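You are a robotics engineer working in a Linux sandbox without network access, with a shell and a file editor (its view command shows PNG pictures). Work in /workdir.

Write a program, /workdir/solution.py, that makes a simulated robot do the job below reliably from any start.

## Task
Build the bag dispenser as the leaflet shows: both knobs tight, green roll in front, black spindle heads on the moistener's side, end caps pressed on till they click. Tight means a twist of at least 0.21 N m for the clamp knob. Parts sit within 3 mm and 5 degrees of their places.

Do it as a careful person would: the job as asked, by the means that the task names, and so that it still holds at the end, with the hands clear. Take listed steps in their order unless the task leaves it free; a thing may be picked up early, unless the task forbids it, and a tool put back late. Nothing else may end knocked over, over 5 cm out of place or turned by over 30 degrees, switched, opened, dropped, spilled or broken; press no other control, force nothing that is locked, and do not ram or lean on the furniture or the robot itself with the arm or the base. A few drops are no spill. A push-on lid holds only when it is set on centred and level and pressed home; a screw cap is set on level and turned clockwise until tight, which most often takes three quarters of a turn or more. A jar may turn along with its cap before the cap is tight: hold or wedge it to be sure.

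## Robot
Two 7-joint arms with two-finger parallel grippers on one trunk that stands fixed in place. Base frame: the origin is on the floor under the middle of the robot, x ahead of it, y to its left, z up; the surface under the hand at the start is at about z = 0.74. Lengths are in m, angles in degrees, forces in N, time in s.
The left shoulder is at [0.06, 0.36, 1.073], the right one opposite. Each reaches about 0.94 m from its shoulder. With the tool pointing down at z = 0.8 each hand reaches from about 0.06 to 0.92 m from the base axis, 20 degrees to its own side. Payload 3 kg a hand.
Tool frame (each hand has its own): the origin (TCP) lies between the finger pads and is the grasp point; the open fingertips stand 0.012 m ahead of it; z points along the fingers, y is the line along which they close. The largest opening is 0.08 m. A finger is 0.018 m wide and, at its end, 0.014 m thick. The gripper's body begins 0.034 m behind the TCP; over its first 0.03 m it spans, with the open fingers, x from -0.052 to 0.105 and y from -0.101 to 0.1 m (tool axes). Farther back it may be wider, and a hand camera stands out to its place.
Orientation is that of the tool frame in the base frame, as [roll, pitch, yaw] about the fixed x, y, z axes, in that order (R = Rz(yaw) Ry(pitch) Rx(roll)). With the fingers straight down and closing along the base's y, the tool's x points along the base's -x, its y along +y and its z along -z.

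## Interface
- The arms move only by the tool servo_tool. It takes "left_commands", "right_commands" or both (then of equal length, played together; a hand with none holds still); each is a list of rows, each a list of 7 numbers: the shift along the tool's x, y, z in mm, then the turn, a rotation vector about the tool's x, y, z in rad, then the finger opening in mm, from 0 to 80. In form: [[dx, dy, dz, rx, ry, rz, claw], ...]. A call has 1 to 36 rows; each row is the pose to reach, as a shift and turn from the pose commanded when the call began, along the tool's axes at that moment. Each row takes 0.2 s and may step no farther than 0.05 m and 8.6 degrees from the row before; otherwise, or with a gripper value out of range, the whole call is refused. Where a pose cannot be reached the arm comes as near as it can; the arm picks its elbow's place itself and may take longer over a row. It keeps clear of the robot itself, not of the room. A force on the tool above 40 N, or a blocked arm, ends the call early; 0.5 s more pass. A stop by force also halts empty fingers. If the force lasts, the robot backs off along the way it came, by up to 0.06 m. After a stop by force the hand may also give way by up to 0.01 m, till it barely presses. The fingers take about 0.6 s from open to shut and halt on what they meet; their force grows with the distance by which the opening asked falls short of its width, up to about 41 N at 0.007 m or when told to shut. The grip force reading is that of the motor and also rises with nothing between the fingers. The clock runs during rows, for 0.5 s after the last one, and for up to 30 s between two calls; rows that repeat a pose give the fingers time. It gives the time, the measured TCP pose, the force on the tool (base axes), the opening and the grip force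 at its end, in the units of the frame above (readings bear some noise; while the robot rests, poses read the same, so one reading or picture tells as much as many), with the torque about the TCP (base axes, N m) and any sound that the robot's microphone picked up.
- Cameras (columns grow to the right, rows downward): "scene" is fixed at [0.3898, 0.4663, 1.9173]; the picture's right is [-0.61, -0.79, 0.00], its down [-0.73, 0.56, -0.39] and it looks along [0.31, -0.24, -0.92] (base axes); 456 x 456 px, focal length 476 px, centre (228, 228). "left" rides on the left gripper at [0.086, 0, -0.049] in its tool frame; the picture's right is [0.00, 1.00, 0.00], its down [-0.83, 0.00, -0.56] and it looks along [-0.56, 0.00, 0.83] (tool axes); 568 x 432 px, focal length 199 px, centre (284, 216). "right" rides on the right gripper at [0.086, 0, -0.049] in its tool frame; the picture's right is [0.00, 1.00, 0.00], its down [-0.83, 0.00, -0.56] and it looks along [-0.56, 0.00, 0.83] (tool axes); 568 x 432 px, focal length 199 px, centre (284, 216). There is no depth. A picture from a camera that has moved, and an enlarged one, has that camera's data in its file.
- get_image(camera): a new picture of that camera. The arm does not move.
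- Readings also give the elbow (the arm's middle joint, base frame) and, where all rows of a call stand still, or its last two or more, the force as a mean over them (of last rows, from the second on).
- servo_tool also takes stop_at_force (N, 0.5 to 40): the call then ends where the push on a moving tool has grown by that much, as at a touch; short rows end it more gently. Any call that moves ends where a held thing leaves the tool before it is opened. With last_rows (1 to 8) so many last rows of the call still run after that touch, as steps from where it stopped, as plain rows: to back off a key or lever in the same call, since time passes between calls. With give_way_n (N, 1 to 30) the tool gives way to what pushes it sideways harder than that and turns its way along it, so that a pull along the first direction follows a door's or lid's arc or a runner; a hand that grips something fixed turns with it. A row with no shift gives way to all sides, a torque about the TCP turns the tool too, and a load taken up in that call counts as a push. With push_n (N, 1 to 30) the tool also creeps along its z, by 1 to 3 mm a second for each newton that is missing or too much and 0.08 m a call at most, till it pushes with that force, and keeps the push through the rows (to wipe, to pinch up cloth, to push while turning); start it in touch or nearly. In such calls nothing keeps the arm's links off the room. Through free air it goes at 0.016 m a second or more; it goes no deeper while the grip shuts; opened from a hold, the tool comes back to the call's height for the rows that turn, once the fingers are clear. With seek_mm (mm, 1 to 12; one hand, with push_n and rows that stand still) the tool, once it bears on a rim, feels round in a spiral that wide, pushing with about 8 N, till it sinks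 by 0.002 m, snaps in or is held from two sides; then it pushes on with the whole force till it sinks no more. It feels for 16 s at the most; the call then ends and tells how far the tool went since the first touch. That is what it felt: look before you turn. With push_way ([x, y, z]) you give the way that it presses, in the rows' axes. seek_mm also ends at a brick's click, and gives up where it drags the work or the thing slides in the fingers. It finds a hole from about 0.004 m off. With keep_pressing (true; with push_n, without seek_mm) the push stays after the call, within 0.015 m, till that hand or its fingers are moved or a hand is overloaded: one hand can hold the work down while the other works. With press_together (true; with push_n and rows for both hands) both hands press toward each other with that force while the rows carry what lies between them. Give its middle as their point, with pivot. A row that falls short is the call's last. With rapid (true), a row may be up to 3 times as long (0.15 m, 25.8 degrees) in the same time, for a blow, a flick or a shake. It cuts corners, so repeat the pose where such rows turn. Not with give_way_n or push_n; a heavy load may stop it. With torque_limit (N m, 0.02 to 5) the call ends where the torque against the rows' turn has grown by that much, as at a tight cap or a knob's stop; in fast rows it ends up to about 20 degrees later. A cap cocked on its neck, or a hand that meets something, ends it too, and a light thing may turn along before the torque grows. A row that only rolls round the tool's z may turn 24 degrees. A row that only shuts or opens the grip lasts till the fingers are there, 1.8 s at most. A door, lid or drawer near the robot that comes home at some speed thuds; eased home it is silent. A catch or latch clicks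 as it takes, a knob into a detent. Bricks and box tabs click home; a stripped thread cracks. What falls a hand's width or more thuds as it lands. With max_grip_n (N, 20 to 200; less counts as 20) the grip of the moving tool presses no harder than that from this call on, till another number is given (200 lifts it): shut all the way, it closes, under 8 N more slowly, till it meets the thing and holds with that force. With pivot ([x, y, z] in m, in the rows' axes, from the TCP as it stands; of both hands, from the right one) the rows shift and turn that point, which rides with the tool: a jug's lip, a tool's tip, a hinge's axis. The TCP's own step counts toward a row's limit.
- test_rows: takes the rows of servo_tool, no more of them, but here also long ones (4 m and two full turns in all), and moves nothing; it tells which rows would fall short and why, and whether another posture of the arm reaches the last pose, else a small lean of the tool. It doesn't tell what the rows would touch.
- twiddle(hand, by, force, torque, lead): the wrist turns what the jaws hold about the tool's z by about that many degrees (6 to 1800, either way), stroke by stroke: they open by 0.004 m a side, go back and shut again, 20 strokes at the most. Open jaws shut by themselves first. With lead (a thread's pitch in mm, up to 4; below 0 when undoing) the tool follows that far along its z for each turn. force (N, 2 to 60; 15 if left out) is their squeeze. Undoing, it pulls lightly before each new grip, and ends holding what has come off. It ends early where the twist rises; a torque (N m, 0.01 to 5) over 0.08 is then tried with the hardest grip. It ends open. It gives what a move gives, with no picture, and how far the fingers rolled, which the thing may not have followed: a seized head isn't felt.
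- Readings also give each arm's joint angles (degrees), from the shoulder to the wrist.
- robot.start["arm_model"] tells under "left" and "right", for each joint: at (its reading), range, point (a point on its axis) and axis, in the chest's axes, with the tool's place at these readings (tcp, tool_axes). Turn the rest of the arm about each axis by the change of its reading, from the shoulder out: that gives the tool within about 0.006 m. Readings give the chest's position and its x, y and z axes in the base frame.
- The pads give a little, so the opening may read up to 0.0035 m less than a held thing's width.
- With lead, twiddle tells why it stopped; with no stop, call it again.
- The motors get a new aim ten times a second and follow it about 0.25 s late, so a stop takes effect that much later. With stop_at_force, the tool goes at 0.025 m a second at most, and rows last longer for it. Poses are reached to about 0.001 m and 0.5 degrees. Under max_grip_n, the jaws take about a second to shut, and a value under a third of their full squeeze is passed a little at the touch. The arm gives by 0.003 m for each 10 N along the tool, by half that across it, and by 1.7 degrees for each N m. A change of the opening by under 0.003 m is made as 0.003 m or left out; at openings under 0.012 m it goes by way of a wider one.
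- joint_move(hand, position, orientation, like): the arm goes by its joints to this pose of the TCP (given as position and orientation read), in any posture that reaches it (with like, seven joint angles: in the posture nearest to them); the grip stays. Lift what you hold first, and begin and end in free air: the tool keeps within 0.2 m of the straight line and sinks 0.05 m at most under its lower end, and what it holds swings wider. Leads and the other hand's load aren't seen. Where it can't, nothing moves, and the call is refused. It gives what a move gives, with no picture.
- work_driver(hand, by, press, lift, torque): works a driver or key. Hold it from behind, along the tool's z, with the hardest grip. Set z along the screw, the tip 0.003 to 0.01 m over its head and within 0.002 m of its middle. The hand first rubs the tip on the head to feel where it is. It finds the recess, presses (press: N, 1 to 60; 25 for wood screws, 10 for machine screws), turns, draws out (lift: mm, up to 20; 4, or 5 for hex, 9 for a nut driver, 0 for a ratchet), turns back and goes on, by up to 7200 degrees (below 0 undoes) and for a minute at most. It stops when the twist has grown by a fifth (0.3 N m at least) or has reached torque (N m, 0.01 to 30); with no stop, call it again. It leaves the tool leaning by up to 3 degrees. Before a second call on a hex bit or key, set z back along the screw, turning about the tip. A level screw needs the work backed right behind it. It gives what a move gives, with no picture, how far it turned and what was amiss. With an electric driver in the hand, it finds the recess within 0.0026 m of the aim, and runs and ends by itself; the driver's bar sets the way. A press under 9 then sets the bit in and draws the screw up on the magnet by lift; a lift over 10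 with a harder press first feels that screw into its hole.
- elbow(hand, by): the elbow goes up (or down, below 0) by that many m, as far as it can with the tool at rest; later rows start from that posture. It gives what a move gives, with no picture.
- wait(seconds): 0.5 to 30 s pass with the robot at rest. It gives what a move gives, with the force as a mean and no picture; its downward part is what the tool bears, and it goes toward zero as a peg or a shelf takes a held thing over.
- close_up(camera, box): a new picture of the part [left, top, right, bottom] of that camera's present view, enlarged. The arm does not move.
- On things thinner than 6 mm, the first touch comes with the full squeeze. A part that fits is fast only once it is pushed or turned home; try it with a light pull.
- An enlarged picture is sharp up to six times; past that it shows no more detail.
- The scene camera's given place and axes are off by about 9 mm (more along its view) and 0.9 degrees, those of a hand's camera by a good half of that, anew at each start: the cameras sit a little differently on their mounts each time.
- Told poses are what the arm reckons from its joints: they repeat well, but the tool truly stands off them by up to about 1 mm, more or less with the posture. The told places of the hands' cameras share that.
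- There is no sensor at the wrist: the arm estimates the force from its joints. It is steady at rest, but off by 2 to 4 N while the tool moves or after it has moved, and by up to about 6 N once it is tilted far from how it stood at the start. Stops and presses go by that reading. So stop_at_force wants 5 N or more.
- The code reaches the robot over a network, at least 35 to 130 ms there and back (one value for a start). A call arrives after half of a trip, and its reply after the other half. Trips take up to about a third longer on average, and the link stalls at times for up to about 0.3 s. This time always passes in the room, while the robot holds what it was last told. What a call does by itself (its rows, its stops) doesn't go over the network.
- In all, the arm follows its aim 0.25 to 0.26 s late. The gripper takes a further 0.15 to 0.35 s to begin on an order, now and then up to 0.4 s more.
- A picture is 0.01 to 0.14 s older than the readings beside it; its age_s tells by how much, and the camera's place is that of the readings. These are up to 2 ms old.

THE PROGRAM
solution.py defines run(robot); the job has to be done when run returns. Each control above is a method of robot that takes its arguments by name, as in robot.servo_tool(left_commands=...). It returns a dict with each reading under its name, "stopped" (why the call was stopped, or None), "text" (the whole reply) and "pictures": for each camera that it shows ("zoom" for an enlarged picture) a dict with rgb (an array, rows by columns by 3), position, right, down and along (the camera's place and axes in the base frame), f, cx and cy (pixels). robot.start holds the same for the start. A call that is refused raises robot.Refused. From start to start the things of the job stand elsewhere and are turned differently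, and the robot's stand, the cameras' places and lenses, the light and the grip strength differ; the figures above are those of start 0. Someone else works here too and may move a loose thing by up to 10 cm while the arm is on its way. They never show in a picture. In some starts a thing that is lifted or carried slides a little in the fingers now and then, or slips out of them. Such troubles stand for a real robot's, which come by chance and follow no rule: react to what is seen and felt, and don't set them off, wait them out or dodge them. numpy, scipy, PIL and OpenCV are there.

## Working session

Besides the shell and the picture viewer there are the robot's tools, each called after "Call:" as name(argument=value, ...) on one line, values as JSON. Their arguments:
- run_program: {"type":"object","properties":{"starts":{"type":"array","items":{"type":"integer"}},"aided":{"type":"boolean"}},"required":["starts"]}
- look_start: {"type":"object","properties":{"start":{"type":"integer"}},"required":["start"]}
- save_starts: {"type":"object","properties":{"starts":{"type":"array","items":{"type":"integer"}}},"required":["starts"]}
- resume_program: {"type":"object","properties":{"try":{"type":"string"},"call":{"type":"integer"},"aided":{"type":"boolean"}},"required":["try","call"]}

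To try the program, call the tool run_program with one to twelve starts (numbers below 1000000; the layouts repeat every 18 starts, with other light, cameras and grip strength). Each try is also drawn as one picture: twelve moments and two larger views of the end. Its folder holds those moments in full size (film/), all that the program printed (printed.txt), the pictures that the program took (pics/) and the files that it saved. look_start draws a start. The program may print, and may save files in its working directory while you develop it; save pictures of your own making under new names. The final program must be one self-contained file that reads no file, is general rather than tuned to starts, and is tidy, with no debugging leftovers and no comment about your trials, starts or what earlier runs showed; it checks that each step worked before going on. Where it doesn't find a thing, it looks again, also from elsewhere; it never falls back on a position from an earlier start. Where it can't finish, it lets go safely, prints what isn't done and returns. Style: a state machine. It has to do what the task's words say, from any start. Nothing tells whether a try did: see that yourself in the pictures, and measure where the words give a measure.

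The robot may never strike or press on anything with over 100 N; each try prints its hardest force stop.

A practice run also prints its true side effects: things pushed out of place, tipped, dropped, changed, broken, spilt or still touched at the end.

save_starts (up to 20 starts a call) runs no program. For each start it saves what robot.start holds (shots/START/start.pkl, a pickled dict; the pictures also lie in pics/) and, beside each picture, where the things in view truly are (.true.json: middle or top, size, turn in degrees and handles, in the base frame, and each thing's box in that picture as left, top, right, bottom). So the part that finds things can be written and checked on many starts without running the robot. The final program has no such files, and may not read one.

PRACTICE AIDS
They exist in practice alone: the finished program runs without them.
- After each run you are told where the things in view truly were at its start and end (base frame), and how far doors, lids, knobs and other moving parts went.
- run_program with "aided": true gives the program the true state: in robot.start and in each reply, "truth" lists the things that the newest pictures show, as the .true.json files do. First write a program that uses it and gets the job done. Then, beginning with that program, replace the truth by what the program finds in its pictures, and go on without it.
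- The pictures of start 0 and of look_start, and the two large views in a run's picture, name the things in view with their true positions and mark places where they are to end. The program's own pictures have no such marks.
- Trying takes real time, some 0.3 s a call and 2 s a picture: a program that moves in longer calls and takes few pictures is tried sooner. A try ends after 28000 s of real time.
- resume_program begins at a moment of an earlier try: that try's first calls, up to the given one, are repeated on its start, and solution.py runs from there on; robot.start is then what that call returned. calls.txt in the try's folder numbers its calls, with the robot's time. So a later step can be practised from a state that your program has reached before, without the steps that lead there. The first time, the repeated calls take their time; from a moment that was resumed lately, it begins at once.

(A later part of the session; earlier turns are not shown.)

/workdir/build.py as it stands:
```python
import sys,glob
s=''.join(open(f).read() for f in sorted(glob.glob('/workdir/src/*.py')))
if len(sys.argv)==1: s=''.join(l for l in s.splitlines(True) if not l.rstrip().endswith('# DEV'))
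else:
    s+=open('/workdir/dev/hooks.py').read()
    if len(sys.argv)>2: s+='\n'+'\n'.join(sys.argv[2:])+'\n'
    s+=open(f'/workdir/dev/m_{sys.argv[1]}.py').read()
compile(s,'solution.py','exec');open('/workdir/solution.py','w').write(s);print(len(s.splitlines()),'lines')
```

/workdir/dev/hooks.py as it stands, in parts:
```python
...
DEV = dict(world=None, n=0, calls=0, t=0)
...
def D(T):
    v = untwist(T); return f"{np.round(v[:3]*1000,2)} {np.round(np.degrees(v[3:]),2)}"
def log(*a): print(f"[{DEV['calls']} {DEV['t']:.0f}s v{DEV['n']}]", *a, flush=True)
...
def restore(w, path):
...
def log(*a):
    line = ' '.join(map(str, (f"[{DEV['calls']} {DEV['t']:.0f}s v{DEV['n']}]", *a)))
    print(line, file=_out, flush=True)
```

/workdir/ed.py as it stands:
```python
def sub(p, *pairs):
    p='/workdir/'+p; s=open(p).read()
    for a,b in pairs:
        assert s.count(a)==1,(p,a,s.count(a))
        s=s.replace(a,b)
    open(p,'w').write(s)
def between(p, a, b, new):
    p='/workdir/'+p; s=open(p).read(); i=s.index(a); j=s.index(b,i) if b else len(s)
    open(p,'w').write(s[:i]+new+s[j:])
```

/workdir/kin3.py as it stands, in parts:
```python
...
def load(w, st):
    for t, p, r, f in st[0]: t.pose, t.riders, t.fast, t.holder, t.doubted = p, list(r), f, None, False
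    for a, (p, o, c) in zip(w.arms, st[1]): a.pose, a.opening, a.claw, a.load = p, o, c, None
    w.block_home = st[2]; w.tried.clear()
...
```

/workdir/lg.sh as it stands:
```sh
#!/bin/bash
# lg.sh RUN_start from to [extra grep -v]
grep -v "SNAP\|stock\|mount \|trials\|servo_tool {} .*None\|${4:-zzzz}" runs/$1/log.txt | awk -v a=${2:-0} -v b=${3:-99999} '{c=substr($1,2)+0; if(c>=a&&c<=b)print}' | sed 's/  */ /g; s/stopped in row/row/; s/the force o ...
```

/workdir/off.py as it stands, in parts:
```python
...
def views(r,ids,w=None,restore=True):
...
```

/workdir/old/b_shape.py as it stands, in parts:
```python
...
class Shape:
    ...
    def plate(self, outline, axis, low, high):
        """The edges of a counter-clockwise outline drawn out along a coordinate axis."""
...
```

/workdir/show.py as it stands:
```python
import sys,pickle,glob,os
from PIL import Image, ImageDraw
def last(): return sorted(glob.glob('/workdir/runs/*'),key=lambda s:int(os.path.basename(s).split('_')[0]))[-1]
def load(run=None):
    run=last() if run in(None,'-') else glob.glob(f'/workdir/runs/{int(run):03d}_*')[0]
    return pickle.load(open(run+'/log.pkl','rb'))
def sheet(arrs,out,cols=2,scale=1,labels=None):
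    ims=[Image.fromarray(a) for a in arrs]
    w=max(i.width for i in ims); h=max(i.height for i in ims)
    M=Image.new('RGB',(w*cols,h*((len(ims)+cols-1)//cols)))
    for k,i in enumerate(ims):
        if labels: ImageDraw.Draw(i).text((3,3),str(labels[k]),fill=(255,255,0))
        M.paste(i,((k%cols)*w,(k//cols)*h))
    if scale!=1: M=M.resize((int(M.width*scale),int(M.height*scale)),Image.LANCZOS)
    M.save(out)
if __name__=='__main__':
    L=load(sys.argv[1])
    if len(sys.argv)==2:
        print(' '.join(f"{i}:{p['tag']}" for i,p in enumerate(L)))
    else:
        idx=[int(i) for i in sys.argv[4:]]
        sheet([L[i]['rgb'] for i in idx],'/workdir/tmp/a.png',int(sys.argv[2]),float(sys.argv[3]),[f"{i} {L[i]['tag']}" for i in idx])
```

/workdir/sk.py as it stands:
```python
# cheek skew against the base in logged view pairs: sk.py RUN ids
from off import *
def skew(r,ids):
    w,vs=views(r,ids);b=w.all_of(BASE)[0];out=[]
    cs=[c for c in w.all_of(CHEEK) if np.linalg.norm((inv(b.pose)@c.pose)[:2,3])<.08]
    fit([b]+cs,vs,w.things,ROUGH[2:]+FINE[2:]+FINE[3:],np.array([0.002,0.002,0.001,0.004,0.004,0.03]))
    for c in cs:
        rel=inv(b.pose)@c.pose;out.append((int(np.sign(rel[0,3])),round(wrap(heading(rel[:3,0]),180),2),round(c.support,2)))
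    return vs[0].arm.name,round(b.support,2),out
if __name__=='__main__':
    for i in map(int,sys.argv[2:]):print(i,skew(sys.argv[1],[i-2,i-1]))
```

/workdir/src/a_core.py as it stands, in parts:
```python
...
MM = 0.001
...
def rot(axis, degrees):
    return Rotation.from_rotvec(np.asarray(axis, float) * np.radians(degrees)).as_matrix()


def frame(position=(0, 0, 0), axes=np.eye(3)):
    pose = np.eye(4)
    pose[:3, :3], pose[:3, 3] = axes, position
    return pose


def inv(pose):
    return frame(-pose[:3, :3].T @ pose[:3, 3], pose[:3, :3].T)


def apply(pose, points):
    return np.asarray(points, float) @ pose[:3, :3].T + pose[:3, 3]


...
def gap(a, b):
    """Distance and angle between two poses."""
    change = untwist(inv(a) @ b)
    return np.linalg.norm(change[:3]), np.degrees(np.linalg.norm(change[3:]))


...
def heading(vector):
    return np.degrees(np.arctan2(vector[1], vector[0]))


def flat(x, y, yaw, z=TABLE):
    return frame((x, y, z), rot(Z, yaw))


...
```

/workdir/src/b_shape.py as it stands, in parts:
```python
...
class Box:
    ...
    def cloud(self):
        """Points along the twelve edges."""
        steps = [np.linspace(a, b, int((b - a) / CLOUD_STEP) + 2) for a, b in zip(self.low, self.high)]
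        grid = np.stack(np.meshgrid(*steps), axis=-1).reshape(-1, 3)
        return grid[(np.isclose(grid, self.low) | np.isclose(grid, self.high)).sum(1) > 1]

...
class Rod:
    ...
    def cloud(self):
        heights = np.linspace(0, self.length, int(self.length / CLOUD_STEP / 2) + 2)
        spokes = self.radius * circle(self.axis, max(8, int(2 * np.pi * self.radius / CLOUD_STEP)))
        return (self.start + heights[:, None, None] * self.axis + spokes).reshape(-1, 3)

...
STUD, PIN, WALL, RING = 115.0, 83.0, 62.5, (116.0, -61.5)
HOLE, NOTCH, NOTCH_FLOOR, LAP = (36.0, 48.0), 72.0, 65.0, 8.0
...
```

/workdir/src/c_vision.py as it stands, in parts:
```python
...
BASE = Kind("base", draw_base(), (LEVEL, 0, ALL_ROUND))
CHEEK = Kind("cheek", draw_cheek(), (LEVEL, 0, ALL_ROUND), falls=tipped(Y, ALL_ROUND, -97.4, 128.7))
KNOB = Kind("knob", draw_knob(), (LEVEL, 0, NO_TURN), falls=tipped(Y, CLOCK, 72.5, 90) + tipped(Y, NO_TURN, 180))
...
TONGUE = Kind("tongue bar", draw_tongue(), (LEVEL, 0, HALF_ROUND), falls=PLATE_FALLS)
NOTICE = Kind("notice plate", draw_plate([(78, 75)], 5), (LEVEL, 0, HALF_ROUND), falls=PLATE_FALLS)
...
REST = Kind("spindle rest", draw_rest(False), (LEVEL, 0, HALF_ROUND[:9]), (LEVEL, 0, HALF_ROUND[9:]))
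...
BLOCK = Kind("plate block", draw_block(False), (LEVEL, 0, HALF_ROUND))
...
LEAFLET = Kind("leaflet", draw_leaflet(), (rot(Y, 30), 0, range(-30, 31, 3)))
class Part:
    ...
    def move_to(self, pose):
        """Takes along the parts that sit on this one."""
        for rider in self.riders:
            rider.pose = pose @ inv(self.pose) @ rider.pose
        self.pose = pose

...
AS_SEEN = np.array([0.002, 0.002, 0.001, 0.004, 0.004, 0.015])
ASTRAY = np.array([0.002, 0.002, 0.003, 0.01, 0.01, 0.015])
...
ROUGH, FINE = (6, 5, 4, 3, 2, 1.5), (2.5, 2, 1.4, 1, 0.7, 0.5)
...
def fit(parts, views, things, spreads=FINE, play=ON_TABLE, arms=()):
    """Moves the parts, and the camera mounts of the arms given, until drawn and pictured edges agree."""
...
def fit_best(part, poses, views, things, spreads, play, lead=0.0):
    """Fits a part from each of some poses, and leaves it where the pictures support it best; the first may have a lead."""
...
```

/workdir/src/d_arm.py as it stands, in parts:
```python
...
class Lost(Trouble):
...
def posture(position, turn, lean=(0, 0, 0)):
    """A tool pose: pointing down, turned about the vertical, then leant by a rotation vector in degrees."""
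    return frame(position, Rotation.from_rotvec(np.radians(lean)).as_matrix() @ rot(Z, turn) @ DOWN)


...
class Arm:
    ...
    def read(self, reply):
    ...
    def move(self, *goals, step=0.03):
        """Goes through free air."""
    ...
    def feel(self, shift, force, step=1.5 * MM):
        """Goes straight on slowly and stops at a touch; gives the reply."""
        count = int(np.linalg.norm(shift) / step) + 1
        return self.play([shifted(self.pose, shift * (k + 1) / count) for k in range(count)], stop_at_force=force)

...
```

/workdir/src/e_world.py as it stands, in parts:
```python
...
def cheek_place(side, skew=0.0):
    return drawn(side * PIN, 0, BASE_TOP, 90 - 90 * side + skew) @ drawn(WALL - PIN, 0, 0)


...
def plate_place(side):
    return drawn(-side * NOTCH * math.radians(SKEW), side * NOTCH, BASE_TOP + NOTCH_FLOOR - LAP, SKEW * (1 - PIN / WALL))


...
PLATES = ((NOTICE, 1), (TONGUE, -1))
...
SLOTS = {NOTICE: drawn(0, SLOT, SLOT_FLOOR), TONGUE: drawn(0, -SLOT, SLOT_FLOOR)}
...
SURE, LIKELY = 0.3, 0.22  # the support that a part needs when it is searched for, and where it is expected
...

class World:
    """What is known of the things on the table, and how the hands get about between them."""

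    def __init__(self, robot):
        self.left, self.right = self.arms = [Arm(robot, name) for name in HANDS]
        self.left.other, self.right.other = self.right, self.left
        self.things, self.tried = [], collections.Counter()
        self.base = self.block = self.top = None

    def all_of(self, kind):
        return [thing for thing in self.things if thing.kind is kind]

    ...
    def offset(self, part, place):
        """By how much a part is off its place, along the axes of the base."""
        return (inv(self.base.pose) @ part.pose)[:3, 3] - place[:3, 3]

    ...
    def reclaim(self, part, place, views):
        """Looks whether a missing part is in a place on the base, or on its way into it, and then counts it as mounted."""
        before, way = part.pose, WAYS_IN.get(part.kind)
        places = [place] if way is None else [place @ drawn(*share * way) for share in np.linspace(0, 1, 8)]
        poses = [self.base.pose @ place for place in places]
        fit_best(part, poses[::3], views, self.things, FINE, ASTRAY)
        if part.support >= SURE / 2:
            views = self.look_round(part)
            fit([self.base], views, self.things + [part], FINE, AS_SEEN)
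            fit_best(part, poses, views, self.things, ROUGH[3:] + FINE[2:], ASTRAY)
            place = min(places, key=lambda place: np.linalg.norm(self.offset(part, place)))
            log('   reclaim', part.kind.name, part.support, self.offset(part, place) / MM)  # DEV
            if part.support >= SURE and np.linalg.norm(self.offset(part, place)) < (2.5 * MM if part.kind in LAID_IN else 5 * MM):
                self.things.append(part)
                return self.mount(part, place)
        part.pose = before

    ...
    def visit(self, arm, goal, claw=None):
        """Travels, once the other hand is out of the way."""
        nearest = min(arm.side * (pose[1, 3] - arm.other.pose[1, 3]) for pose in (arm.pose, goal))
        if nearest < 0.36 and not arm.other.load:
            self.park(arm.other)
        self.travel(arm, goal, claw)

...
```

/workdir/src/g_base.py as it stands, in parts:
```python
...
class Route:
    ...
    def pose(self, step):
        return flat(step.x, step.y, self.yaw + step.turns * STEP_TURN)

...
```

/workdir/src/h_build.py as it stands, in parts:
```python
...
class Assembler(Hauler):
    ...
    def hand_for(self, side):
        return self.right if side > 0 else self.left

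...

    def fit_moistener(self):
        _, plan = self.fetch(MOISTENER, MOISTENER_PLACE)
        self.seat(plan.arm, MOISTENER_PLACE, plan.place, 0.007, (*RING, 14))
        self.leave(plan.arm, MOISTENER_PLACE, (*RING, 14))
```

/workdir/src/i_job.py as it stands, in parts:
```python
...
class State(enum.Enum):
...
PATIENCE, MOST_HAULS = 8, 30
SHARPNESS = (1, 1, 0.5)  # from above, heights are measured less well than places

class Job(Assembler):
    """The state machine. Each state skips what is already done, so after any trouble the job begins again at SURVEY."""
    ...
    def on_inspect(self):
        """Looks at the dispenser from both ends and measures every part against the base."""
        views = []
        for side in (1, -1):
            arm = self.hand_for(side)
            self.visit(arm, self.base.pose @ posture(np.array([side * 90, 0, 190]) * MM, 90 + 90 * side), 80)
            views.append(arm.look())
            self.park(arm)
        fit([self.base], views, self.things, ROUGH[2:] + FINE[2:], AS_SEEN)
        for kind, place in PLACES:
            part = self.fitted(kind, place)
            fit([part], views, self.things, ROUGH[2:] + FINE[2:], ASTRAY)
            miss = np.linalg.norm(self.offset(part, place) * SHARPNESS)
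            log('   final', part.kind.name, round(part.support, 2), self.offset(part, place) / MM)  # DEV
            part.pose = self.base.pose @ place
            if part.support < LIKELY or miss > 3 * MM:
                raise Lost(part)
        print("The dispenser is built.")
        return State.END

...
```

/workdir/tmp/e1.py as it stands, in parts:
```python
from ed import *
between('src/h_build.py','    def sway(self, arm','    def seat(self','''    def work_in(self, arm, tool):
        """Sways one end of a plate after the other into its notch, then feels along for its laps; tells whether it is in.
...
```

View /workdir/tmp/a.png

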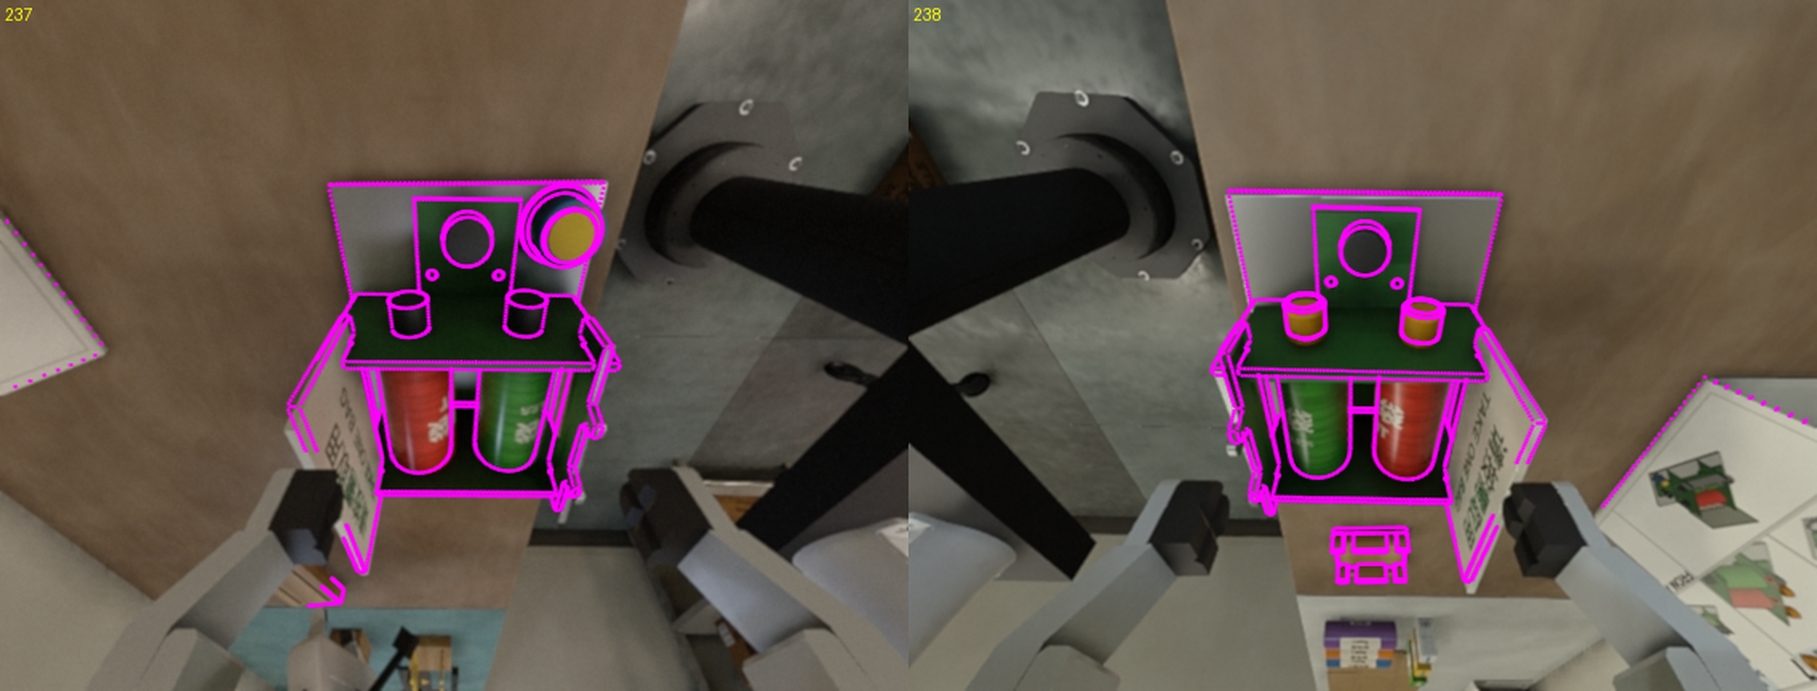

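```bash
cd /workdir && cat > e6.py <<'EOF'
from off import *
import re
def perches(pose):
    slope = math.degrees(LAP / (2 * WALL))
    return [pose @ frame(rise * MM * Z, rot(Y, tilt)) for rise, tilt in ((0, 0), (LAP / 2, slope), (LAP / 2, -slope), (LAP, 0))]
for d in sorted(sum((glob.glob(f'runs/{int(r):03d}_*') for r in sys.argv[1:]),[])):
    L=open(d+'/log.txt',errors='ignore').read();rid=d[5:8]+'.'+d.split('start')[1];out=[]
    for tag,pat in (('lN',r'v(\d+)\]\s+left notice plate \['),('lT',r'v(\d+)\]\s+left tongue bar \['),('fN',r'v(\d+)\]\s+final notice'),('fT',r'v(\d+)\]\s+final tongue')):
        m=re.findall(pat,L)
        if not m: continue
        n=int(m[-1]);w,vs=views(rid,[n-2,n-1]);kind,side=PLATES[tag[1]=='T']
        base=w.all_of(BASE)[0];part=w.all_of(kind)[0]
        base.riders=[t for t in w.things if t is not base and t.kind not in (LEAFLET,BLOCK,REST,NOTICE,TONGUE) and np.linalg.norm((t.middle-base.middle)[:2])<0.135]
        fit([base],vs,w.things,ROUGH[2:]+FINE[2:],AS_SEEN);res=[]
        for p in perches(base.pose@plate_place(side)):
            part.pose=p;fit([part],vs,w.things,ROUGH[2:]+FINE[2:],ASTRAY)
            o=inv(base.pose@plate_place(side))@part.pose;res.append((part.support,o[2,3]/MM,np.degrees(o[2,0])))
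        b=int(np.argmax([r[0] for r in res]))
        out.append(f"{tag} {res[0][0]:.2f} z{res[0][1]:.1f} | {max(r[0] for r in res[1:]):.2f} best z{res[b][1]:.1f} t{res[b][2]:.1f}")
    print(rid,'  ;  '.join(out))
EOF
timeout 550 python3 e6.py 70 69 68 67
```

```text
067.150 lN 0.93 z0.8 | 0.93 best z4.2 t-3.7  ;  lT 0.68 z0.1 | 0.74 best z7.9 t0.0  ;  fN 0.88 z-0.4 | 0.35 best z-0.4 t-0.1  ;  fT 0.74 z1.0 | 0.47 best z1.0 t-0.0
067.153 lN 0.93 z-0.1 | 0.89 best z-0.1 t-0.0  ;  lT 0.69 z0.1 | 0.77 best z8.3 t0.0  ;  fN 0.78 z-0.7 | 0.31 best z-0.7 t-0.0  ;  fT 0.78 z0.4 | 0.55 best z0.4 t-0.0
067.154 lN 0.97 z-0.0 | 0.96 best z-0.0 t0.1  ;  lT 0.72 z0.4 | 0.75 best z4.3 t-3.7  ;  fN 0.85 z-0.6 | 0.34 best z-0.6 t-0.0  ;  fT 0.77 z0.3 | 0.41 best z0.3 t0.0
067.155 lN 0.95 z-0.2 | 0.85 best z-0.2 t0.1  ;  lT 0.81 z0.5 | 0.80 best z0.5 t-0.0  ;  fN 0.83 z-0.8 | 0.29 best z-0.8 t-0.2  ;  fT 0.65 z0.3 | 0.42 best z0.3 t0.1
067.156 lN 0.95 z0.3 | 0.86 best z0.3 t-0.0  ;  lT 0.75 z0.4 | 0.76 best z4.8 t3.7  ;  fN 0.66 z-1.2 | 0.43 best z-1.2 t-0.1  ;  fT 0.74 z0.9 | 0.44 best z0.9 t-0.1
067.157 lN 0.97 z1.1 | 0.90 best z1.1 t0.0  ;  lT 0.61 z0.7 | 0.69 best z8.0 t0.0  ;  fN 0.84 z-0.1 | 0.37 best z-0.1 t-0.1  ;  fT 0.71 z0.5 | 0.45 best z0.5 t-0.0
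068.158 lN 0.95 z0.2 | 0.86 best z0.2 t0.1  ;  lT 0.60 z0.2 | 0.65 best z4.1 t-3.6  ;  fN 0.80 z-0.0 | 0.35 best z-0.0 t-0.0  ;  fT 0.65 z0.3 | 0.47 best z0.3 t0.0
068.159 lN 0.93 z0.8 | 0.86 best z0.8 t-0.1  ;  lT 0.64 z0.1 | 0.68 best z4.8 t-3.7  ;  fN 0.79 z-0.6 | 0.28 best z-0.6 t0.1  ;  fT 0.73 z0.3 | 0.46 best z0.3 t-0.0
068.160 lN 0.97 z0.3 | 0.86 best z0.3 t0.0  ;  lT 0.64 z0.2 | 0.64 best z4.1 t-3.7  ;  fN 0.86 z-0.2 | 0.32 best z-0.2 t-0.1  ;  fT 0.73 z0.5 | 0.53 best z0.5 t-0.0
068.161 lN 0.84 z1.1 | 0.86 best z7.3 t0.1  ;  lT 0.63 z0.6 | 0.67 best z4.7 t-3.7  ;  fN 0.73 z-0.0 | 0.33 best z-0.0 t0.1  ;  fT 0.66 z-0.2 | 0.53 best z-0.2 t-0.0
068.162 lN 0.97 z0.8 | 0.90 best z0.8 t0.0  ;  lT 0.64 z0.1 | 0.64 best z4.2 t-3.7  ;  fN 0.79 z-0.1 | 0.37 best z-0.1 t-0.0  ;  fT 0.72 z0.5 | 0.53 best z0.5 t-0.0
068.163 lN 0.96 z-0.2 | 0.85 best z-0.2 t-0.0  ;  lT 0.71 z0.4 | 0.79 best z3.7 t-3.6  ;  fN 0.81 z-0.3 | 0.32 best z-0.3 t0.1  ;  fT 0.73 z0.1 | 0.58 best z0.1 t-0.0
069.164 lN 0.90 z0.2 | 0.87 best z0.2 t0.0  ;  lT 0.73 z0.1 | 0.67 best z0.1 t-0.0  ;  fN 0.77 z-0.5 | 0.32 best z-0.5 t-0.0  ;  fT 0.68 z0.4 | 0.45 best z0.4 t0.0
069.165 lN 0.92 z0.5 | 0.80 best z0.5 t-0.1  ;  lT 0.61 z0.0 | 0.64 best z8.2 t-0.0  ;  fN 0.90 z0.1 | 0.33 best z0.1 t-0.1  ;  fT 0.70 z0.8 | 0.56 best z0.8 t-0.0
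069.166 lN 0.92 z0.1 | 0.89 best z0.1 t-0.0  ;  lT 0.63 z0.2 | 0.76 best z8.9 t0.0  ;  fN 0.81 z-0.2 | 0.35 best z-0.2 t-0.0  ;  fT 0.78 z0.5 | 0.56 best z0.5 t0.0
069.167 lN 0.90 z1.0 | 0.89 best z1.0 t0.1  ;  lT 0.52 z-0.2 | 0.55 best z4.9 t3.6  ;  fN 0.80 z-0.6 | 0.27 best z-0.6 t0.0  ;  fT 0.67 z-0.2 | 0.49 best z-0.2 t0.0
069.168 lN 0.86 z0.7 | 0.87 best z4.1 t-3.6  ;  lT 0.61 z0.6 | 0.71 best z8.9 t0.0  ;  fN 0.75 z-0.3 | 0.36 best z-0.3 t0.0  ;  fT 0.74 z0.2 | 0.53 best z0.2 t-0.0
069.169 lN 0.97 z-0.0 | 0.86 best z-0.0 t0.0  ;  lT 0.74 z0.4 | 0.75 best z4.3 t-3.6  ;  fN 0.82 z-0.4 | 0.32 best z-0.4 t-0.0  ;  fT 0.70 z0.1 | 0.55 best z0.1 t-0.0
070.170 lN 0.70 z0.7 | 0.94 best z5.7 t3.6  ;  lT 0.50 z1.3 | 0.58 best z5.0 t-3.7  ;  fN 0.42 z-0.5 | 0.76 best z3.0 t3.3  ;  fT 0.47 z0.4 | 0.72 best z4.3 t-3.7
070.171 lN 0.96 z0.1 | 0.92 best z0.1 t-0.0  ;  lT 0.70 z0.1 | 0.77 best z8.1 t0.0  ;  fN 0.82 z-0.3 | 0.34 best z-0.3 t-0.1  ;  fT 0.73 z0.8 | 0.56 best z0.8 t-0.0
070.172 lN 0.97 z0.3 | 0.87 best z0.3 t-0.0  ;  lT 0.63 z0.1 | 0.66 best z4.1 t-3.6  ;  fN 0.82 z-0.6 | 0.37 best z-0.6 t0.0  ;  fT 0.68 z-0.4 | 0.42 best z-0.4 t0.1
```

```bash
cd /workdir && cat sk2.py; cat > e7.py <<'EOF'
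from off import *
import re
for d in sorted(sum((glob.glob(f'runs/{int(r):03d}_*') for r in sys.argv[1:]),[])):
    L=open(d+'/log.txt',errors='ignore').read();rid=d[5:8]+'.'+d.split('start')[1];out=[]
    last={}
    for m in re.findall(r'v(\d+)\]\s+wound',L):
        n=int(m);name=pickle.load(open(f'{d}/v/{n-1:03d}.pkl','rb'))['name'];last.setdefault(name,[]).append(n)
    for name,ns in last.items():
        side=1 if name=='right' else -1;res=[]
        for n in ns[-3:]:
            w,vs=views(rid,[n-2,n-1]);base=w.all_of(BASE)[0]
            cheek=min(w.all_of(CHEEK),key=lambda c:gap(c.pose,base.pose@cheek_place(side))[0])
            base.riders=[t for t in w.things if t is not cheek and t.kind in (CHEEK,KNOB) and np.linalg.norm((t.middle-base.middle)[:2])<0.135]
            base.move_to(flat(*base.pose[:2,3],heading(base.pose[:3,0])))
            fit([base,cheek],vs,w.things,ROUGH[2:]+FINE[2:],ASTRAY)
            res.append(heading((inv(base.pose@cheek_place(side))@cheek.pose)[:3,0]))
        out.append(f"{name} {np.round(res,1)} {cheek.support:.2f}")
    print(rid,'  ;  '.join(out))
EOF
timeout 550 python3 e7.py 70 69 68 67 66
```

```text
from sk import *
import re
runs=[d for d in sorted(glob.glob('runs/*')) if int(d[5:8])>=int(sys.argv[1])]
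for d in runs[int(sys.argv[2])::2]:
    L=open(d+'/log.txt',errors='ignore').read().splitlines();r=d[5:8]+'.'+d.split('start')[1]
    seqs=[];
    for l in L:
        v=re.match(r'\[\d+ \d+s v(\d+)\]',l)
        if ' turned ' in l:seqs.append([])
        elif ' wound ' in l:seqs[-1].append(int(v.group(1)))
    out=[]
    for s in seqs:
        if not s:continue
        row=[]
        for i in (s[0]-2,s[0],s[-1]):
            n,b,cs=skew(r,[i-2,i-1]);row+=[float(c[1]) for c in cs if c[0]==(1 if n=='right' else -1)]
        out.append((n[0],row))
    print(r,out,flush=True)
066.148 right [-0.7 -0.8 -0.8] 0.83  ;  left [-1.  -1.4 -1.2] 0.87
066.149 right [-0.8 -0.8 -0.7] 0.76  ;  left [-0.9 -0.8 -1. ] 0.83
066.150 right [-0.6 -0.6 -0.6] 0.66  ;  left [-1.2 -1.2 -1.1] 0.66
066.151 right [-0.8 -0.8 -0.8] 0.76  ;  left [-1.3 -1.  -1.3] 0.77
066.152 right [-1.2 -1.  -1.3] 0.73  ;  left [-0.7 -0.8 -0.8] 0.70
066.153 right [-0.5 -0.9 -1. ] 0.80  ;  left [-0.2 -0.2 -0.3] 0.77
067.150 right [-0.7 -0.7 -0.7] 0.67  ;  left [-1.5 -1.2 -0.8] 0.77
067.153 right [-0.5 -0.9 -1. ] 0.80  ;  left [-1.5 -1.  -0.9] 0.81
067.154 right [-0.9 -1.3 -1.2] 0.75  ;  left [-1.1 -0.8 -0.8] 0.80
067.155 right [-0.8 -0.9 -0.8] 0.76  ;  left [-1.3 -0.8 -0.9] 0.79
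067.156 right [-0.6 -0.6 -0.7] 0.76  ;  left [-1.5 -0.8 -0.8] 0.80
067.157 right [-0.8 -0.8 -0.7] 0.67  ;  left [-0.9 -0.8 -0.8] 0.77
068.158 right [-0.6 -0.7 -0.7] 0.71  ;  left [-0.8 -0.8 -0.9] 0.71
068.159 right [-0.7 -0.8 -0.7] 0.77  ;  left [-0.8 -0.8 -0.6] 0.78
068.160 right [-0.8 -0.8 -0.7] 0.78  ;  left [-1.  -0.9 -0.9] 0.69
068.161 right [-0.7 -1.5 -1.4] 0.77  ;  left [-0.5 -0.8 -0.5] 0.71
068.162 right [-0.6 -0.9 -0.8] 0.82  ;  left [-1.4 -0.8 -0.8] 0.69
068.163 right [-1.5 -1.5 -1.4] 0.81  ;  left [-0.9 -1.1 -1. ] 0.84
069.164 right [-0.6 -0.6 -0.8] 0.78  ;  left [-1.5 -1.2 -1.2] 0.68
069.165 right [-1.1 -1.4 -1.4] 0.79  ;  left [-0.8 -1.1 -1.1] 0.78
069.166 right [-0.7 -0.7 -0.7] 0.80  ;  left [-1.  -0.8 -1. ] 0.76
069.167 right [-0.3 -0.4 -0.5] 0.78  ;  left [-0.9 -1.  -0.9] 0.66
069.168 right [-0.9 -0.9 -1. ] 0.78  ;  left [-1.  -0.9 -0.7] 0.74
069.169 right [-0.7 -0.8 -1.4] 0.85  ;  left [-1.3 -1.3 -1.4] 0.78
070.170 right [-0.8 -0.9 -0.8] 0.61  ;  left [-0.4 -0.3 -0.1] 0.66
070.171 right [-0.2 -0.5 -0.6] 0.68  ;  left [-1.4 -1.  -1. ] 0.83
070.172 right [-0.4 -0.3 -0.4] 0.69  ;  left [-0.9 -0.8 -0.9] 0.73
```

```bash
cd /workdir && cat sk.py; (timeout 300 python3 sk2.py 69 0 & timeout 300 python3 sk2.py 69 1; wait) 2>&1 | grep -v "^071" ; grep -a -i "cheek" runs/070_start170/printed.txt | head; ls runs/070_start170
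```

```text
# cheek skew against the base in logged view pairs: sk.py RUN ids
from off import *
def skew(r,ids):
    w,vs=views(r,ids);b=w.all_of(BASE)[0];out=[]
    cs=[c for c in w.all_of(CHEEK) if np.linalg.norm((inv(b.pose)@c.pose)[:2,3])<.08]
    fit([b]+cs,vs,w.things,ROUGH[2:]+FINE[2:]+FINE[3:],np.array([0.002,0.002,0.001,0.004,0.004,0.03]))
    for c in cs:
        rel=inv(b.pose)@c.pose;out.append((int(np.sign(rel[0,3])),round(wrap(heading(rel[:3,0]),180),2),round(c.support,2)))
    return vs[0].arm.name,round(b.support,2),out
if __name__=='__main__':
    for i in map(int,sys.argv[2:]):print(i,skew(sys.argv[1],[i-2,i-1]))
069.165 [('r', [-1.43, -0.78, -0.7]), ('l', [-1.22, -0.86, -0.8])]
069.164 [('r', [-1.51, -0.78, -0.67]), ('l', [-1.61, -0.62, -0.63])]
069.167 [('r', [-1.49, -0.66, -0.37]), ('l', [-0.97, -0.79, -0.84])]
069.166 [('r', [-1.45, -0.79, -0.7]), ('l', [-1.09, -0.8, -1.14])]
069.169 [('r', [-0.81, -0.67, -0.61]), ('l', [-1.28, -0.78, -1.44])]
069.168 [('r', [-0.91, -0.81, -0.74]), ('l', [-0.97, -0.73, -0.51])]
070.171 [('r', [-1.42, -0.75, -0.61]), ('l', [-1.27, -0.85, -0.66])]
070.170 [('r', [-1.45, -0.82, -0.76]), ('l', [-0.77, 0.93, -0.02])]
070.172 [('r', [-1.41, -0.62, -0.48]), ('l', [-1.24, -0.69, -0.77])]
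calls.txt
film
film.png
log.txt
pics
printed.txt
s
solution.py
v
```

```bash
cd /workdir && grep -n "def draw_plate" -A22 src/b_shape.py; grep -n "def draw_tongue" -A8 src/b_shape.py; grep -n "^WALL\|^BASE_TOP\|LAP" src/b_shape.py | head
```

```text
250:def draw_plate(top, thickness):
251-    """A plate with two laps in its lower edge; top is the right half of its upper edge, from the end inward."""
252-    shape = Shape(2)
253-    inner, outer, height = WALL - 3.1, WALL + 3.1, top[0][1]
254-    half = [(inner, 0), (inner, LAP), (outer, LAP), (outer, 0), (78, 0)] + top
255-    shape.outline([(z, -x) for x, z in half] + [(z, x) for x, z in half[::-1]], 1, -thickness / 2, thickness / 2)
256-    shape.fill((-78, -thickness / 2, LAP), (78, thickness / 2, height), "plain")
257-    for low, high in ((-78, -outer), (-inner, inner), (outer, 78)):
258-        shape.fill((low, -thickness / 2, 0), (high, thickness / 2, height), "plain")
259-    return shape
260-
261-
262-def draw_tongue():
263-    shape = draw_plate([(78, 32), (38.7, 32), (35, 46), (25, 46), (21.3, 32)], 4.6)
264-    for side in (1, -1):
265-        shape.fill((side * 25, -2.3, 0), (side * 35, 2.3, 46), "plain")
266-    return shape
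267-
268-
269-def draw_moistener():
270-    shape = Shape(1.5)
271-    shape.rod((0, 0, 0), (0, 0, 27.2), 20.2, "blue", rims=(0.6, 0.6))
272-    shape.rod((0, 0, 27.2), (0, 0, 31), 15.6, "yellow", rims=(None, 0.4))
262:def draw_tongue():
263-    shape = draw_plate([(78, 32), (38.7, 32), (35, 46), (25, 46), (21.3, 32)], 4.6)
264-    for side in (1, -1):
265-        shape.fill((side * 25, -2.3, 0), (side * 35, 2.3, 46), "plain")
266-    return shape
267-
268-
269-def draw_moistener():
270-    shape = Shape(1.5)
177:BASE_TOP, FOOT_TOP, WALL_TOP = 8.0, 5.0, 85.0
179:HOLE, NOTCH, NOTCH_FLOOR, LAP = (36.0, 48.0), 72.0, 65.0, 8.0
254:    half = [(inner, 0), (inner, LAP), (outer, LAP), (outer, 0), (78, 0)] + top
256:    shape.fill((-78, -thickness / 2, LAP), (78, thickness / 2, height), "plain")
```

```bash
cd /workdir && PYTHONPATH=.:$PYTHONPATH python3 - <<'EOF'
from ed import *
sub('src/e_world.py',
("""class World:
""","""def perches(kind, pose):
    \"\"\"A part's pose in its place and, for a plate, those in which it has stuck over a cheek at one end or both.\"\"\"
    slope = math.degrees(LAP / (2 * WALL))
    ways = ((LAP / 2, slope), (LAP / 2, -slope), (LAP, 0)) if kind in SLOTS else ()
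    return [pose] + [pose @ frame(rise * MM * Z, rot(Y, tilt)) for rise, tilt in ways]


class World:
"""),
("""        poses = [self.base.pose @ place for place in places]
        fit_best(part, poses[::3]""","""        poses = [pose for place in places for pose in perches(part.kind, self.base.pose @ place)]
        fit_best(part, poses[::3]"""))
sub('src/h_build.py',
("""    def fit_moistener(self):""","""    def press_plate(self, plate, place):
        \"\"\"Presses each end of a plate down into its notch with shut fingers.\"\"\"
        height = plate.shape.cloud[:, 2].max() / MM + LAP + 20
        for side in (1, -1):
            arm = self.hand_for(side)
            over = self.base.pose @ posture(apply(place, np.array([side * WALL, 0, height]) * MM), 90 + 90 * side)
            self.visit(arm, over, 0)
            arm.feel(-0.04 * Z, 26)
            log('   pressed', D(inv(over) @ arm.pose), arm.force)  # DEV
            arm.move(over, step=0.01)
        plate.fast = True

    def fit_moistener(self):"""))
sub('src/i_job.py',
("""        \"\"\"Looks at the dispenser from both ends and measures every part against the base.\"\"\"""",
 """        \"\"\"Looks at the dispenser from both ends and measures every part against the base.

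        A plate that stands high is pressed down; if that does not help, it is set in anew.
        \"\"\""""),
("""            fit([part], views, self.things, ROUGH[2:] + FINE[2:], ASTRAY)
            miss = np.linalg.norm(self.offset(part, place) * SHARPNESS)
            log('   final', part.kind.name, round(part.support, 2), self.offset(part, place) / MM)  # DEV
            part.pose = self.base.pose @ place
            if part.support < LIKELY or miss > 3 * MM:
                raise Lost(part)
""","""            fit_best(part, perches(kind, part.pose), views, self.things, ROUGH[2:] + FINE[2:], ASTRAY)
            miss = self.offset(part, place)
            stands_high = kind in SLOTS and miss[2] > LAP / 4 * MM
            log('   final', part.kind.name, round(part.support, 2), miss / MM)  # DEV
            part.pose = self.base.pose @ place
            if stands_high and not part.fast:
                self.press_plate(part, place)
                return State.INSPECT
            if stands_high or part.support < LIKELY or np.linalg.norm(miss * SHARPNESS) > 3 * MM:
                raise Lost(part)
"""))
EOF
cat > dev/m_res.py <<'EOF'
# resume the state machine from a snapshot: build.py res "SNAP='070_start170/s/867.pkl'" "FROM='INSPECT'"
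def run(robot):
    w = Job(robot); restore(w, '/workdir/runs/' + SNAP)
    for a in w.arms: a.read(robot.start)
    if globals().get('FROM'):
        first = [getattr(State, FROM)]; survey = w.on_survey
        w.on_survey = lambda: first.pop() if first else survey()
    w.run()
EOF
grep -a "STATE" runs/070_start170/log.txt | tail -4; ls runs/070_start170/s | sort -n | tail -4; sed -n '868,873p' runs/070_start170/calls.txt | cut -c1-120; sed -n '208,213p' runs/071_start170/calls.txt | cut -c1-150
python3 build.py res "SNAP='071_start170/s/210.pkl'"
```

```text
[604 1387s v165] STATE CAPS
[718 1556s v199] STATE PLATES
[844 1804s v229] STATE MOISTENER
[872 1849s v237] STATE INSPECT
718.pkl
844.pkl
872.pkl
878.pkl
868 1838.4 s servo_tool
869 1845.4 s servo_tool
870 1846.8 s servo_tool
871 1848.6 s servo_tool
872 1848.6 s get_image
873 1848.7 s close_up
208 410.9 s servo_tool
209 412.7 s servo_tool
210 417.6 s servo_tool
211 420.3 s joint_move
212 422.7 s servo_tool
213 422.8 s get_image
2548 lines
```

Call:
resume_program(try="071_start170", call=211)

```text
start 170: the program ran to its end; ended at 1803 s after 620 calls; force stops 0; side effects: none; picture: runs/072_start170/film.png
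truly, at the start (base frame, m): dispenser base middle [0.781, 0.031, 0.754], turned 161.0 degrees; dispenser cheek middle [0.842, -0.168, 0.782], turned -93.0 degrees; dispenser cheek middle [0.957, 0.261, 0.782], turned 62.0 degrees; green produce roll middle [0.622, 0.36, 0.765], turned 153.0 degrees; roll spindle middle [0.65, -0.358, 0.766], turned -174.0 degrees; red produce roll middle [0.742, 0.249, 0.765], turned 180.0 degrees; roll spindle middle [0.71, -0.354, 0.766], turned -174.0 degrees; tongue bar middle [0.897, 0.455, 0.771], turned -76.0 degrees; notice plate middle [0.951, 0.469, 0.785], turned -76.0 degrees; finger moistener middle [0.807, -0.332, 0.756], turned 44.0 degrees; clamp knob middle [0.609, -0.183, 0.755], turned -84.0 degrees; clamp knob middle [0.684, -0.194, 0.755], turned -71.0 degrees; end cap middle [0.717, 0.53, 0.751], turned 157.0 degrees; end cap middle [0.82, 0.492, 0.751], turned 149.0 degrees; spindle rest middle [0.679, -0.344, 0.754], turned -86.0 degrees
truly, at the end (base frame, m): dispenser base middle [0.646, 0.024, 0.754], turned -91.0 degrees; dispenser cheek middle [0.645, -0.067, 0.79], turned -92.0 degrees; dispenser cheek middle [0.648, 0.115, 0.79], turned 88.0 degrees; green produce roll middle [0.61, 0.024, 0.792], turned -1.0 degrees; roll spindle middle [0.61, 0.023, 0.795], turned 180.0 degrees; red produce roll middle [0.683, 0.023, 0.792], turned 179.0 degrees; roll spindle middle [0.682, 0.02, 0.795], turned -1.0 degrees; tongue bar middle [0.575, 0.026, 0.828], turned -91.0 degrees; notice plate middle [0.719, 0.022, 0.842], turned -90.0 degrees; finger moistener middle [0.582, -0.092, 0.764], turned 58.0 degrees; clamp knob middle [0.644, -0.091, 0.768], turned -90.0 degrees; clamp knob middle [0.648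, 0.139, 0.768], turned -122.0 degrees; end cap middle [0.683, 0.099, 0.795], turned 1.0 degrees; end cap middle [0.611, 0.102, 0.795], turned 178.0 degrees; bread bag roll middle [0.674, -0.687, 0.762], turned 0.0 degrees; spindle rest middle [0.679, -0.344, 0.754], turned -86.0 degrees
The dispenser is built.
```

```bash
cd /workdir && W=190 ./lg.sh 072_start170 0 99999 | grep -a "examine\|take cheek\|cheek held\|TROUBLE\|turned\|final" | head -40; grep -a wound runs/072_start170/log.txt | awk '{print length($0), $0}' | cut -c1-220 | sed -n '8,9p;17,22p'; python3 sk2.py 72 0; python3 build.py res "SNAP='070_start170/s/872.pkl'" "FROM='INSPECT'"
```

```text
[233 491s v11] examine cheek 0.67 [781.9 185.3 767.1] [19. 12.9 68.7]
[240 516s v14] examine red roll 0.57 [711.6 250.3 766.1] [-14. -0.2 86. ]
[240 516s v14] take cheek left [810.3 191.3 836.3] [-167. 5.9 160.1] [650.6 90.1 823.2] [179.7 25.1 179. ]
[249 530s v16] measure left cheek held 0.71 [0.19 -0.82 -0.75] [0.48 -0.07 0.11]
[301 616s v32] turned [0.24 0.33 0.81] [-0.04 -0. 1.27]
[401 929s v58] turned [-0.04 -0.17 -0.4 ] [-0.35 -0.07 1.26]
[830 1803s v168] final cheek 0.5 [-0.64 0.14 -1.08]
[830 1803s v168] final cheek 0.53 [0.18 0.04 -0.1 ]
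[830 1803s v168] final knob 0.55 [-0.24 -0. -0.41]
[830 1803s v168] final knob 0.82 [0.88 -0.4 -0.18]
[830 1803s v168] final red roll 0.67 [0. -0.58 0.31]
[830 1803s v168] final spindle 0.64 [0.35 -0.14 -0.77]
[830 1803s v168] final end cap 0.79 [-0.42 -1.06 2.96]
[830 1803s v168] final green roll 0.61 [-0.01 0.41 0.14]
[830 1803s v168] final spindle 0.52 [-0.28 -0.03 0.29]
[830 1803s v168] final end cap 0.81 [-1.75 0.35 3.24]
[830 1803s v168] final notice plate 0.82 [-1.09 -0.23 0.03]
[830 1803s v168] final tongue bar 0.69 [0.34 1.11 0.4 ]
[830 1803s v168] final moistener 0.59 [0.23 -0.33 0.37]
55 [416 979s v62]    wound [7.54 6.22] [ 0.   -0.04  0.09]
79 [427 1026s v64]    wound [7.54 6.22 4.32] [ 0.   -0.04  0.09 -0.07 -0.07  0.  ]
072.170 [('r', [-1.37, -0.69, -0.6]), ('l', [-1.13, -0.63, -1.23])]
2549 lines
```

```bash
cd /workdir && python3 - <<'EOF'
import glob,re,collections,numpy as np
D=collections.defaultdict(list)
for d in sorted(glob.glob('runs/*')):
    if int(d[5:8])<59: continue
    try:L=open(d+'/log.txt',errors='ignore').read()
    except: continue
    for n,s,v in re.findall(r'final ([a-z ]+) ([\d.]+) \[([^\]]*)\]',L):
        v=np.array(v.split(),float);D[n].append((np.linalg.norm(v*(1,1,.5)),float(s),*v,d[5:]))
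for n,r in D.items():
    a=np.array([x[:5] for x in r]);print(n,len(r),'miss top',np.round(np.sort(a[:,0])[-4:],1),'minsup',a[:,1].min(),'mean',np.round(a[:,2:].mean(0),1),'sd',np.round(a[:,2:].std(0),1))
EOF
grep -a wound runs/072_start170/log.txt | sed 's/  */ /g' | cut -c1-250 | sed -n '6,7p;13,15p'
```

```text
cheek 116 miss top [1.1 1.2 1.3 1.7] minsup 0.48 mean [-0.2  0.1 -0. ] sd [0.3 0.5 0.4]
knob 116 miss top [1.  1.  1.1 1.2] minsup 0.45 mean [ 0.2 -0.1 -0.4] sd [0.4 0.2 0.3]
red roll 58 miss top [1.9 2.2 2.3 2.6] minsup 0.43 mean [-0.  -0.6  0.4] sd [0.9 0.4 0.3]
spindle 116 miss top [1.3 1.4 1.4 1.5] minsup 0.39 mean [ 0.3  0.1 -0.5] sd [0.4 0.3 0.5]
end cap 116 miss top [2.6 2.6 2.8 2.8] minsup 0.71 mean [-0.6 -0.6  2.4] sd [0.8 0.6 0.6]
green roll 58 miss top [1.4 1.5 1.7 1.8] minsup 0.34 mean [-0.1  0.1  0.5] sd [0.7 0.4 0.6]
notice plate 58 miss top [1.3 1.6 1.6 1.8] minsup 0.42 mean [ 0.1  0.1 -0.2] sd [0.7 0.3 0.3]
tongue bar 58 miss top [1.5 1.5 1.5 1.6] minsup 0.45 mean [-0.   0.5  0.4] sd [0.6 0.4 0.3]
moistener 58 miss top [1.3 1.4 1.7 1.7] minsup 0.46 mean [-0.1 -0.2  0.3] sd [0.6 0.4 0.3]
[362 854s v46] wound [ 7.62 6. 4.39 2.86 1.32 0.3 -0. ] [-0.03 -0.06 0.02 -0.03 0.04 0.01 -0.02 -0.04 -0.16 0.02 0.06 0.03 0.01 -0.02 0.46]
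[367 871s v48] wound [ 7.62 6. 4.39 2.86 1.32 0.3 -0. 0.09] [-0.03 -0.06 0.02 -0.03 0.04 0.01 -0.02 -0.04 -0.16 0.02 0.06 0.03 0.01 -0.02 0.46 0.37]
[465 1188s v72] wound [ 7.54 6.22 4.32 2.91 1.57 0.11 -0.03] [ 0. -0.04 0.09 -0.07 -0.07 0. 0. 0. 0.01 0.01 0.02 0.01 -0.01 0. 0.17 0.3 ]
[470 1205s v74] wound [ 7.54 6.22 4.32 2.91 1.57 0.11 -0.03 0.24] [ 0. -0.04 0.09 -0.07 -0.07 0. 0. 0. 0.01 0.01 0.02 0.01 -0.01 0. 0.17 0.3 0.37]
```

```bash
cd /workdir && sed -i 's/^SHARPNESS = (1, 1, 0.5)/SHARPNESS = (1, 1, 0.35)/' src/i_job.py && python3 build.py res "SNAP='070_start170/s/872.pkl'" "FROM='INSPECT'"
```

```text
2549 lines
```

Call:
resume_program(try="070_start170", call=871)

```text
start 170: the program ran to its end; ended at 2437 s after 201 calls; force stops 9, the hardest at 45 N; side effects: none; picture: runs/073_start170/film.png
truly, at the start (base frame, m): dispenser base middle [0.781, 0.031, 0.754], turned 161.0 degrees; dispenser cheek middle [0.842, -0.168, 0.782], turned -93.0 degrees; dispenser cheek middle [0.957, 0.261, 0.782], turned 62.0 degrees; green produce roll middle [0.622, 0.36, 0.765], turned 153.0 degrees; roll spindle middle [0.65, -0.358, 0.766], turned -174.0 degrees; red produce roll middle [0.742, 0.249, 0.765], turned 180.0 degrees; roll spindle middle [0.71, -0.354, 0.766], turned -174.0 degrees; tongue bar middle [0.897, 0.455, 0.771], turned -76.0 degrees; notice plate middle [0.951, 0.469, 0.785], turned -76.0 degrees; finger moistener middle [0.807, -0.332, 0.756], turned 44.0 degrees; clamp knob middle [0.609, -0.183, 0.755], turned -84.0 degrees; clamp knob middle [0.684, -0.194, 0.755], turned -71.0 degrees; end cap middle [0.717, 0.53, 0.751], turned 157.0 degrees; end cap middle [0.82, 0.492, 0.751], turned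 149.0 degrees; spindle rest middle [0.679, -0.344, 0.754], turned -86.0 degrees
truly, at the end (base frame, m): dispenser base middle [0.655, 0.005, 0.754], turned -89.0 degrees; dispenser cheek middle [0.657, -0.086, 0.79], turned -90.0 degrees; dispenser cheek middle [0.653, 0.096, 0.79], turned 92.0 degrees; green produce roll middle [0.619, 0.003, 0.792], turned 1.0 degrees; roll spindle middle [0.619, 0.002, 0.795], turned -178.0 degrees; red produce roll middle [0.692, 0.007, 0.792], turned -179.0 degrees; roll spindle middle [0.692, 0.003, 0.795], turned -178.0 degrees; tongue bar middle [0.584, 0.004, 0.832], turned -89.0 degrees; notice plate middle [0.728, 0.006, 0.843], turned -89.0 degrees; finger moistener middle [0.596, -0.113, 0.764], turned 56.0 degrees; clamp knob middle [0.652, 0.12, 0.768], turned -87.0 degrees; clamp knob middle [0.658, -0.11, 0.768], turned -77.0 degrees; end cap middle [0.618, 0.081, 0.795], turned 2.0 degrees; end cap middle [0.69, 0.081, 0.795], turned 1.0 degrees; bread bag roll middle [0.674, -0.687, 0.762], turned 0.0 degrees; spindle rest middle [0.679, -0.344, 0.754], turned -86.0 degrees
While trying to check the finished dispenser: the notice plate is not where it was thought to be.
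While trying to press the end caps on: the left hand did not get there: stopped in row 26 (left hand): the force on the tool passed its limit at 40 N (the readings are from after the stop); the commanded pose is now the measured one.
While trying to press the end caps on: the left hand did not get there: stopped in row 13 (left hand): the force on the tool passed its limit at 45 N (the readings are from after the stop); the commanded pose is now the measured one.
While trying to press the end caps on: the left hand did not get there: stopped in row 13 (left hand): the force on the tool passed its limit at 45 N (the readings are from after the stop); the commanded pose is now the measured one.
While trying to press the end caps on: the left hand did not get there: stopped in row 13 (left hand): the force on the tool passed its limit at 44 N (the readings are from after the stop); the commanded pose is now the measured one.
While trying to press the end caps on: the left hand did not get there: stopped in row 13 (left hand): the force on the tool passed its limit at 43 N (the readings are from after the stop); the commanded pose is now the measured one.
While trying to press the end caps on: the left hand did not get there: stopped in row 13 (left hand): the force on the tool passed its limit at 43 N (the readings are from after the stop); the commanded pose is now the measured one.
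While trying to press the end caps on: the left hand did not get there: stopped in row 13 (left hand): the force on the tool passed its limit at 44 N (the readings are from after the stop); the commanded pose is now the measured one.
While trying to press the end caps on: the left hand did not get there: stopped in row 13 (left hand): the force on the tool passed its limit at 43 N (the readings are from after the stop); the commanded pose is now the measured one.
Not done: press the end caps on; set the notice plate and the tongue bar in their notches; put the moistener in its ring; check the finished dispenser.
```

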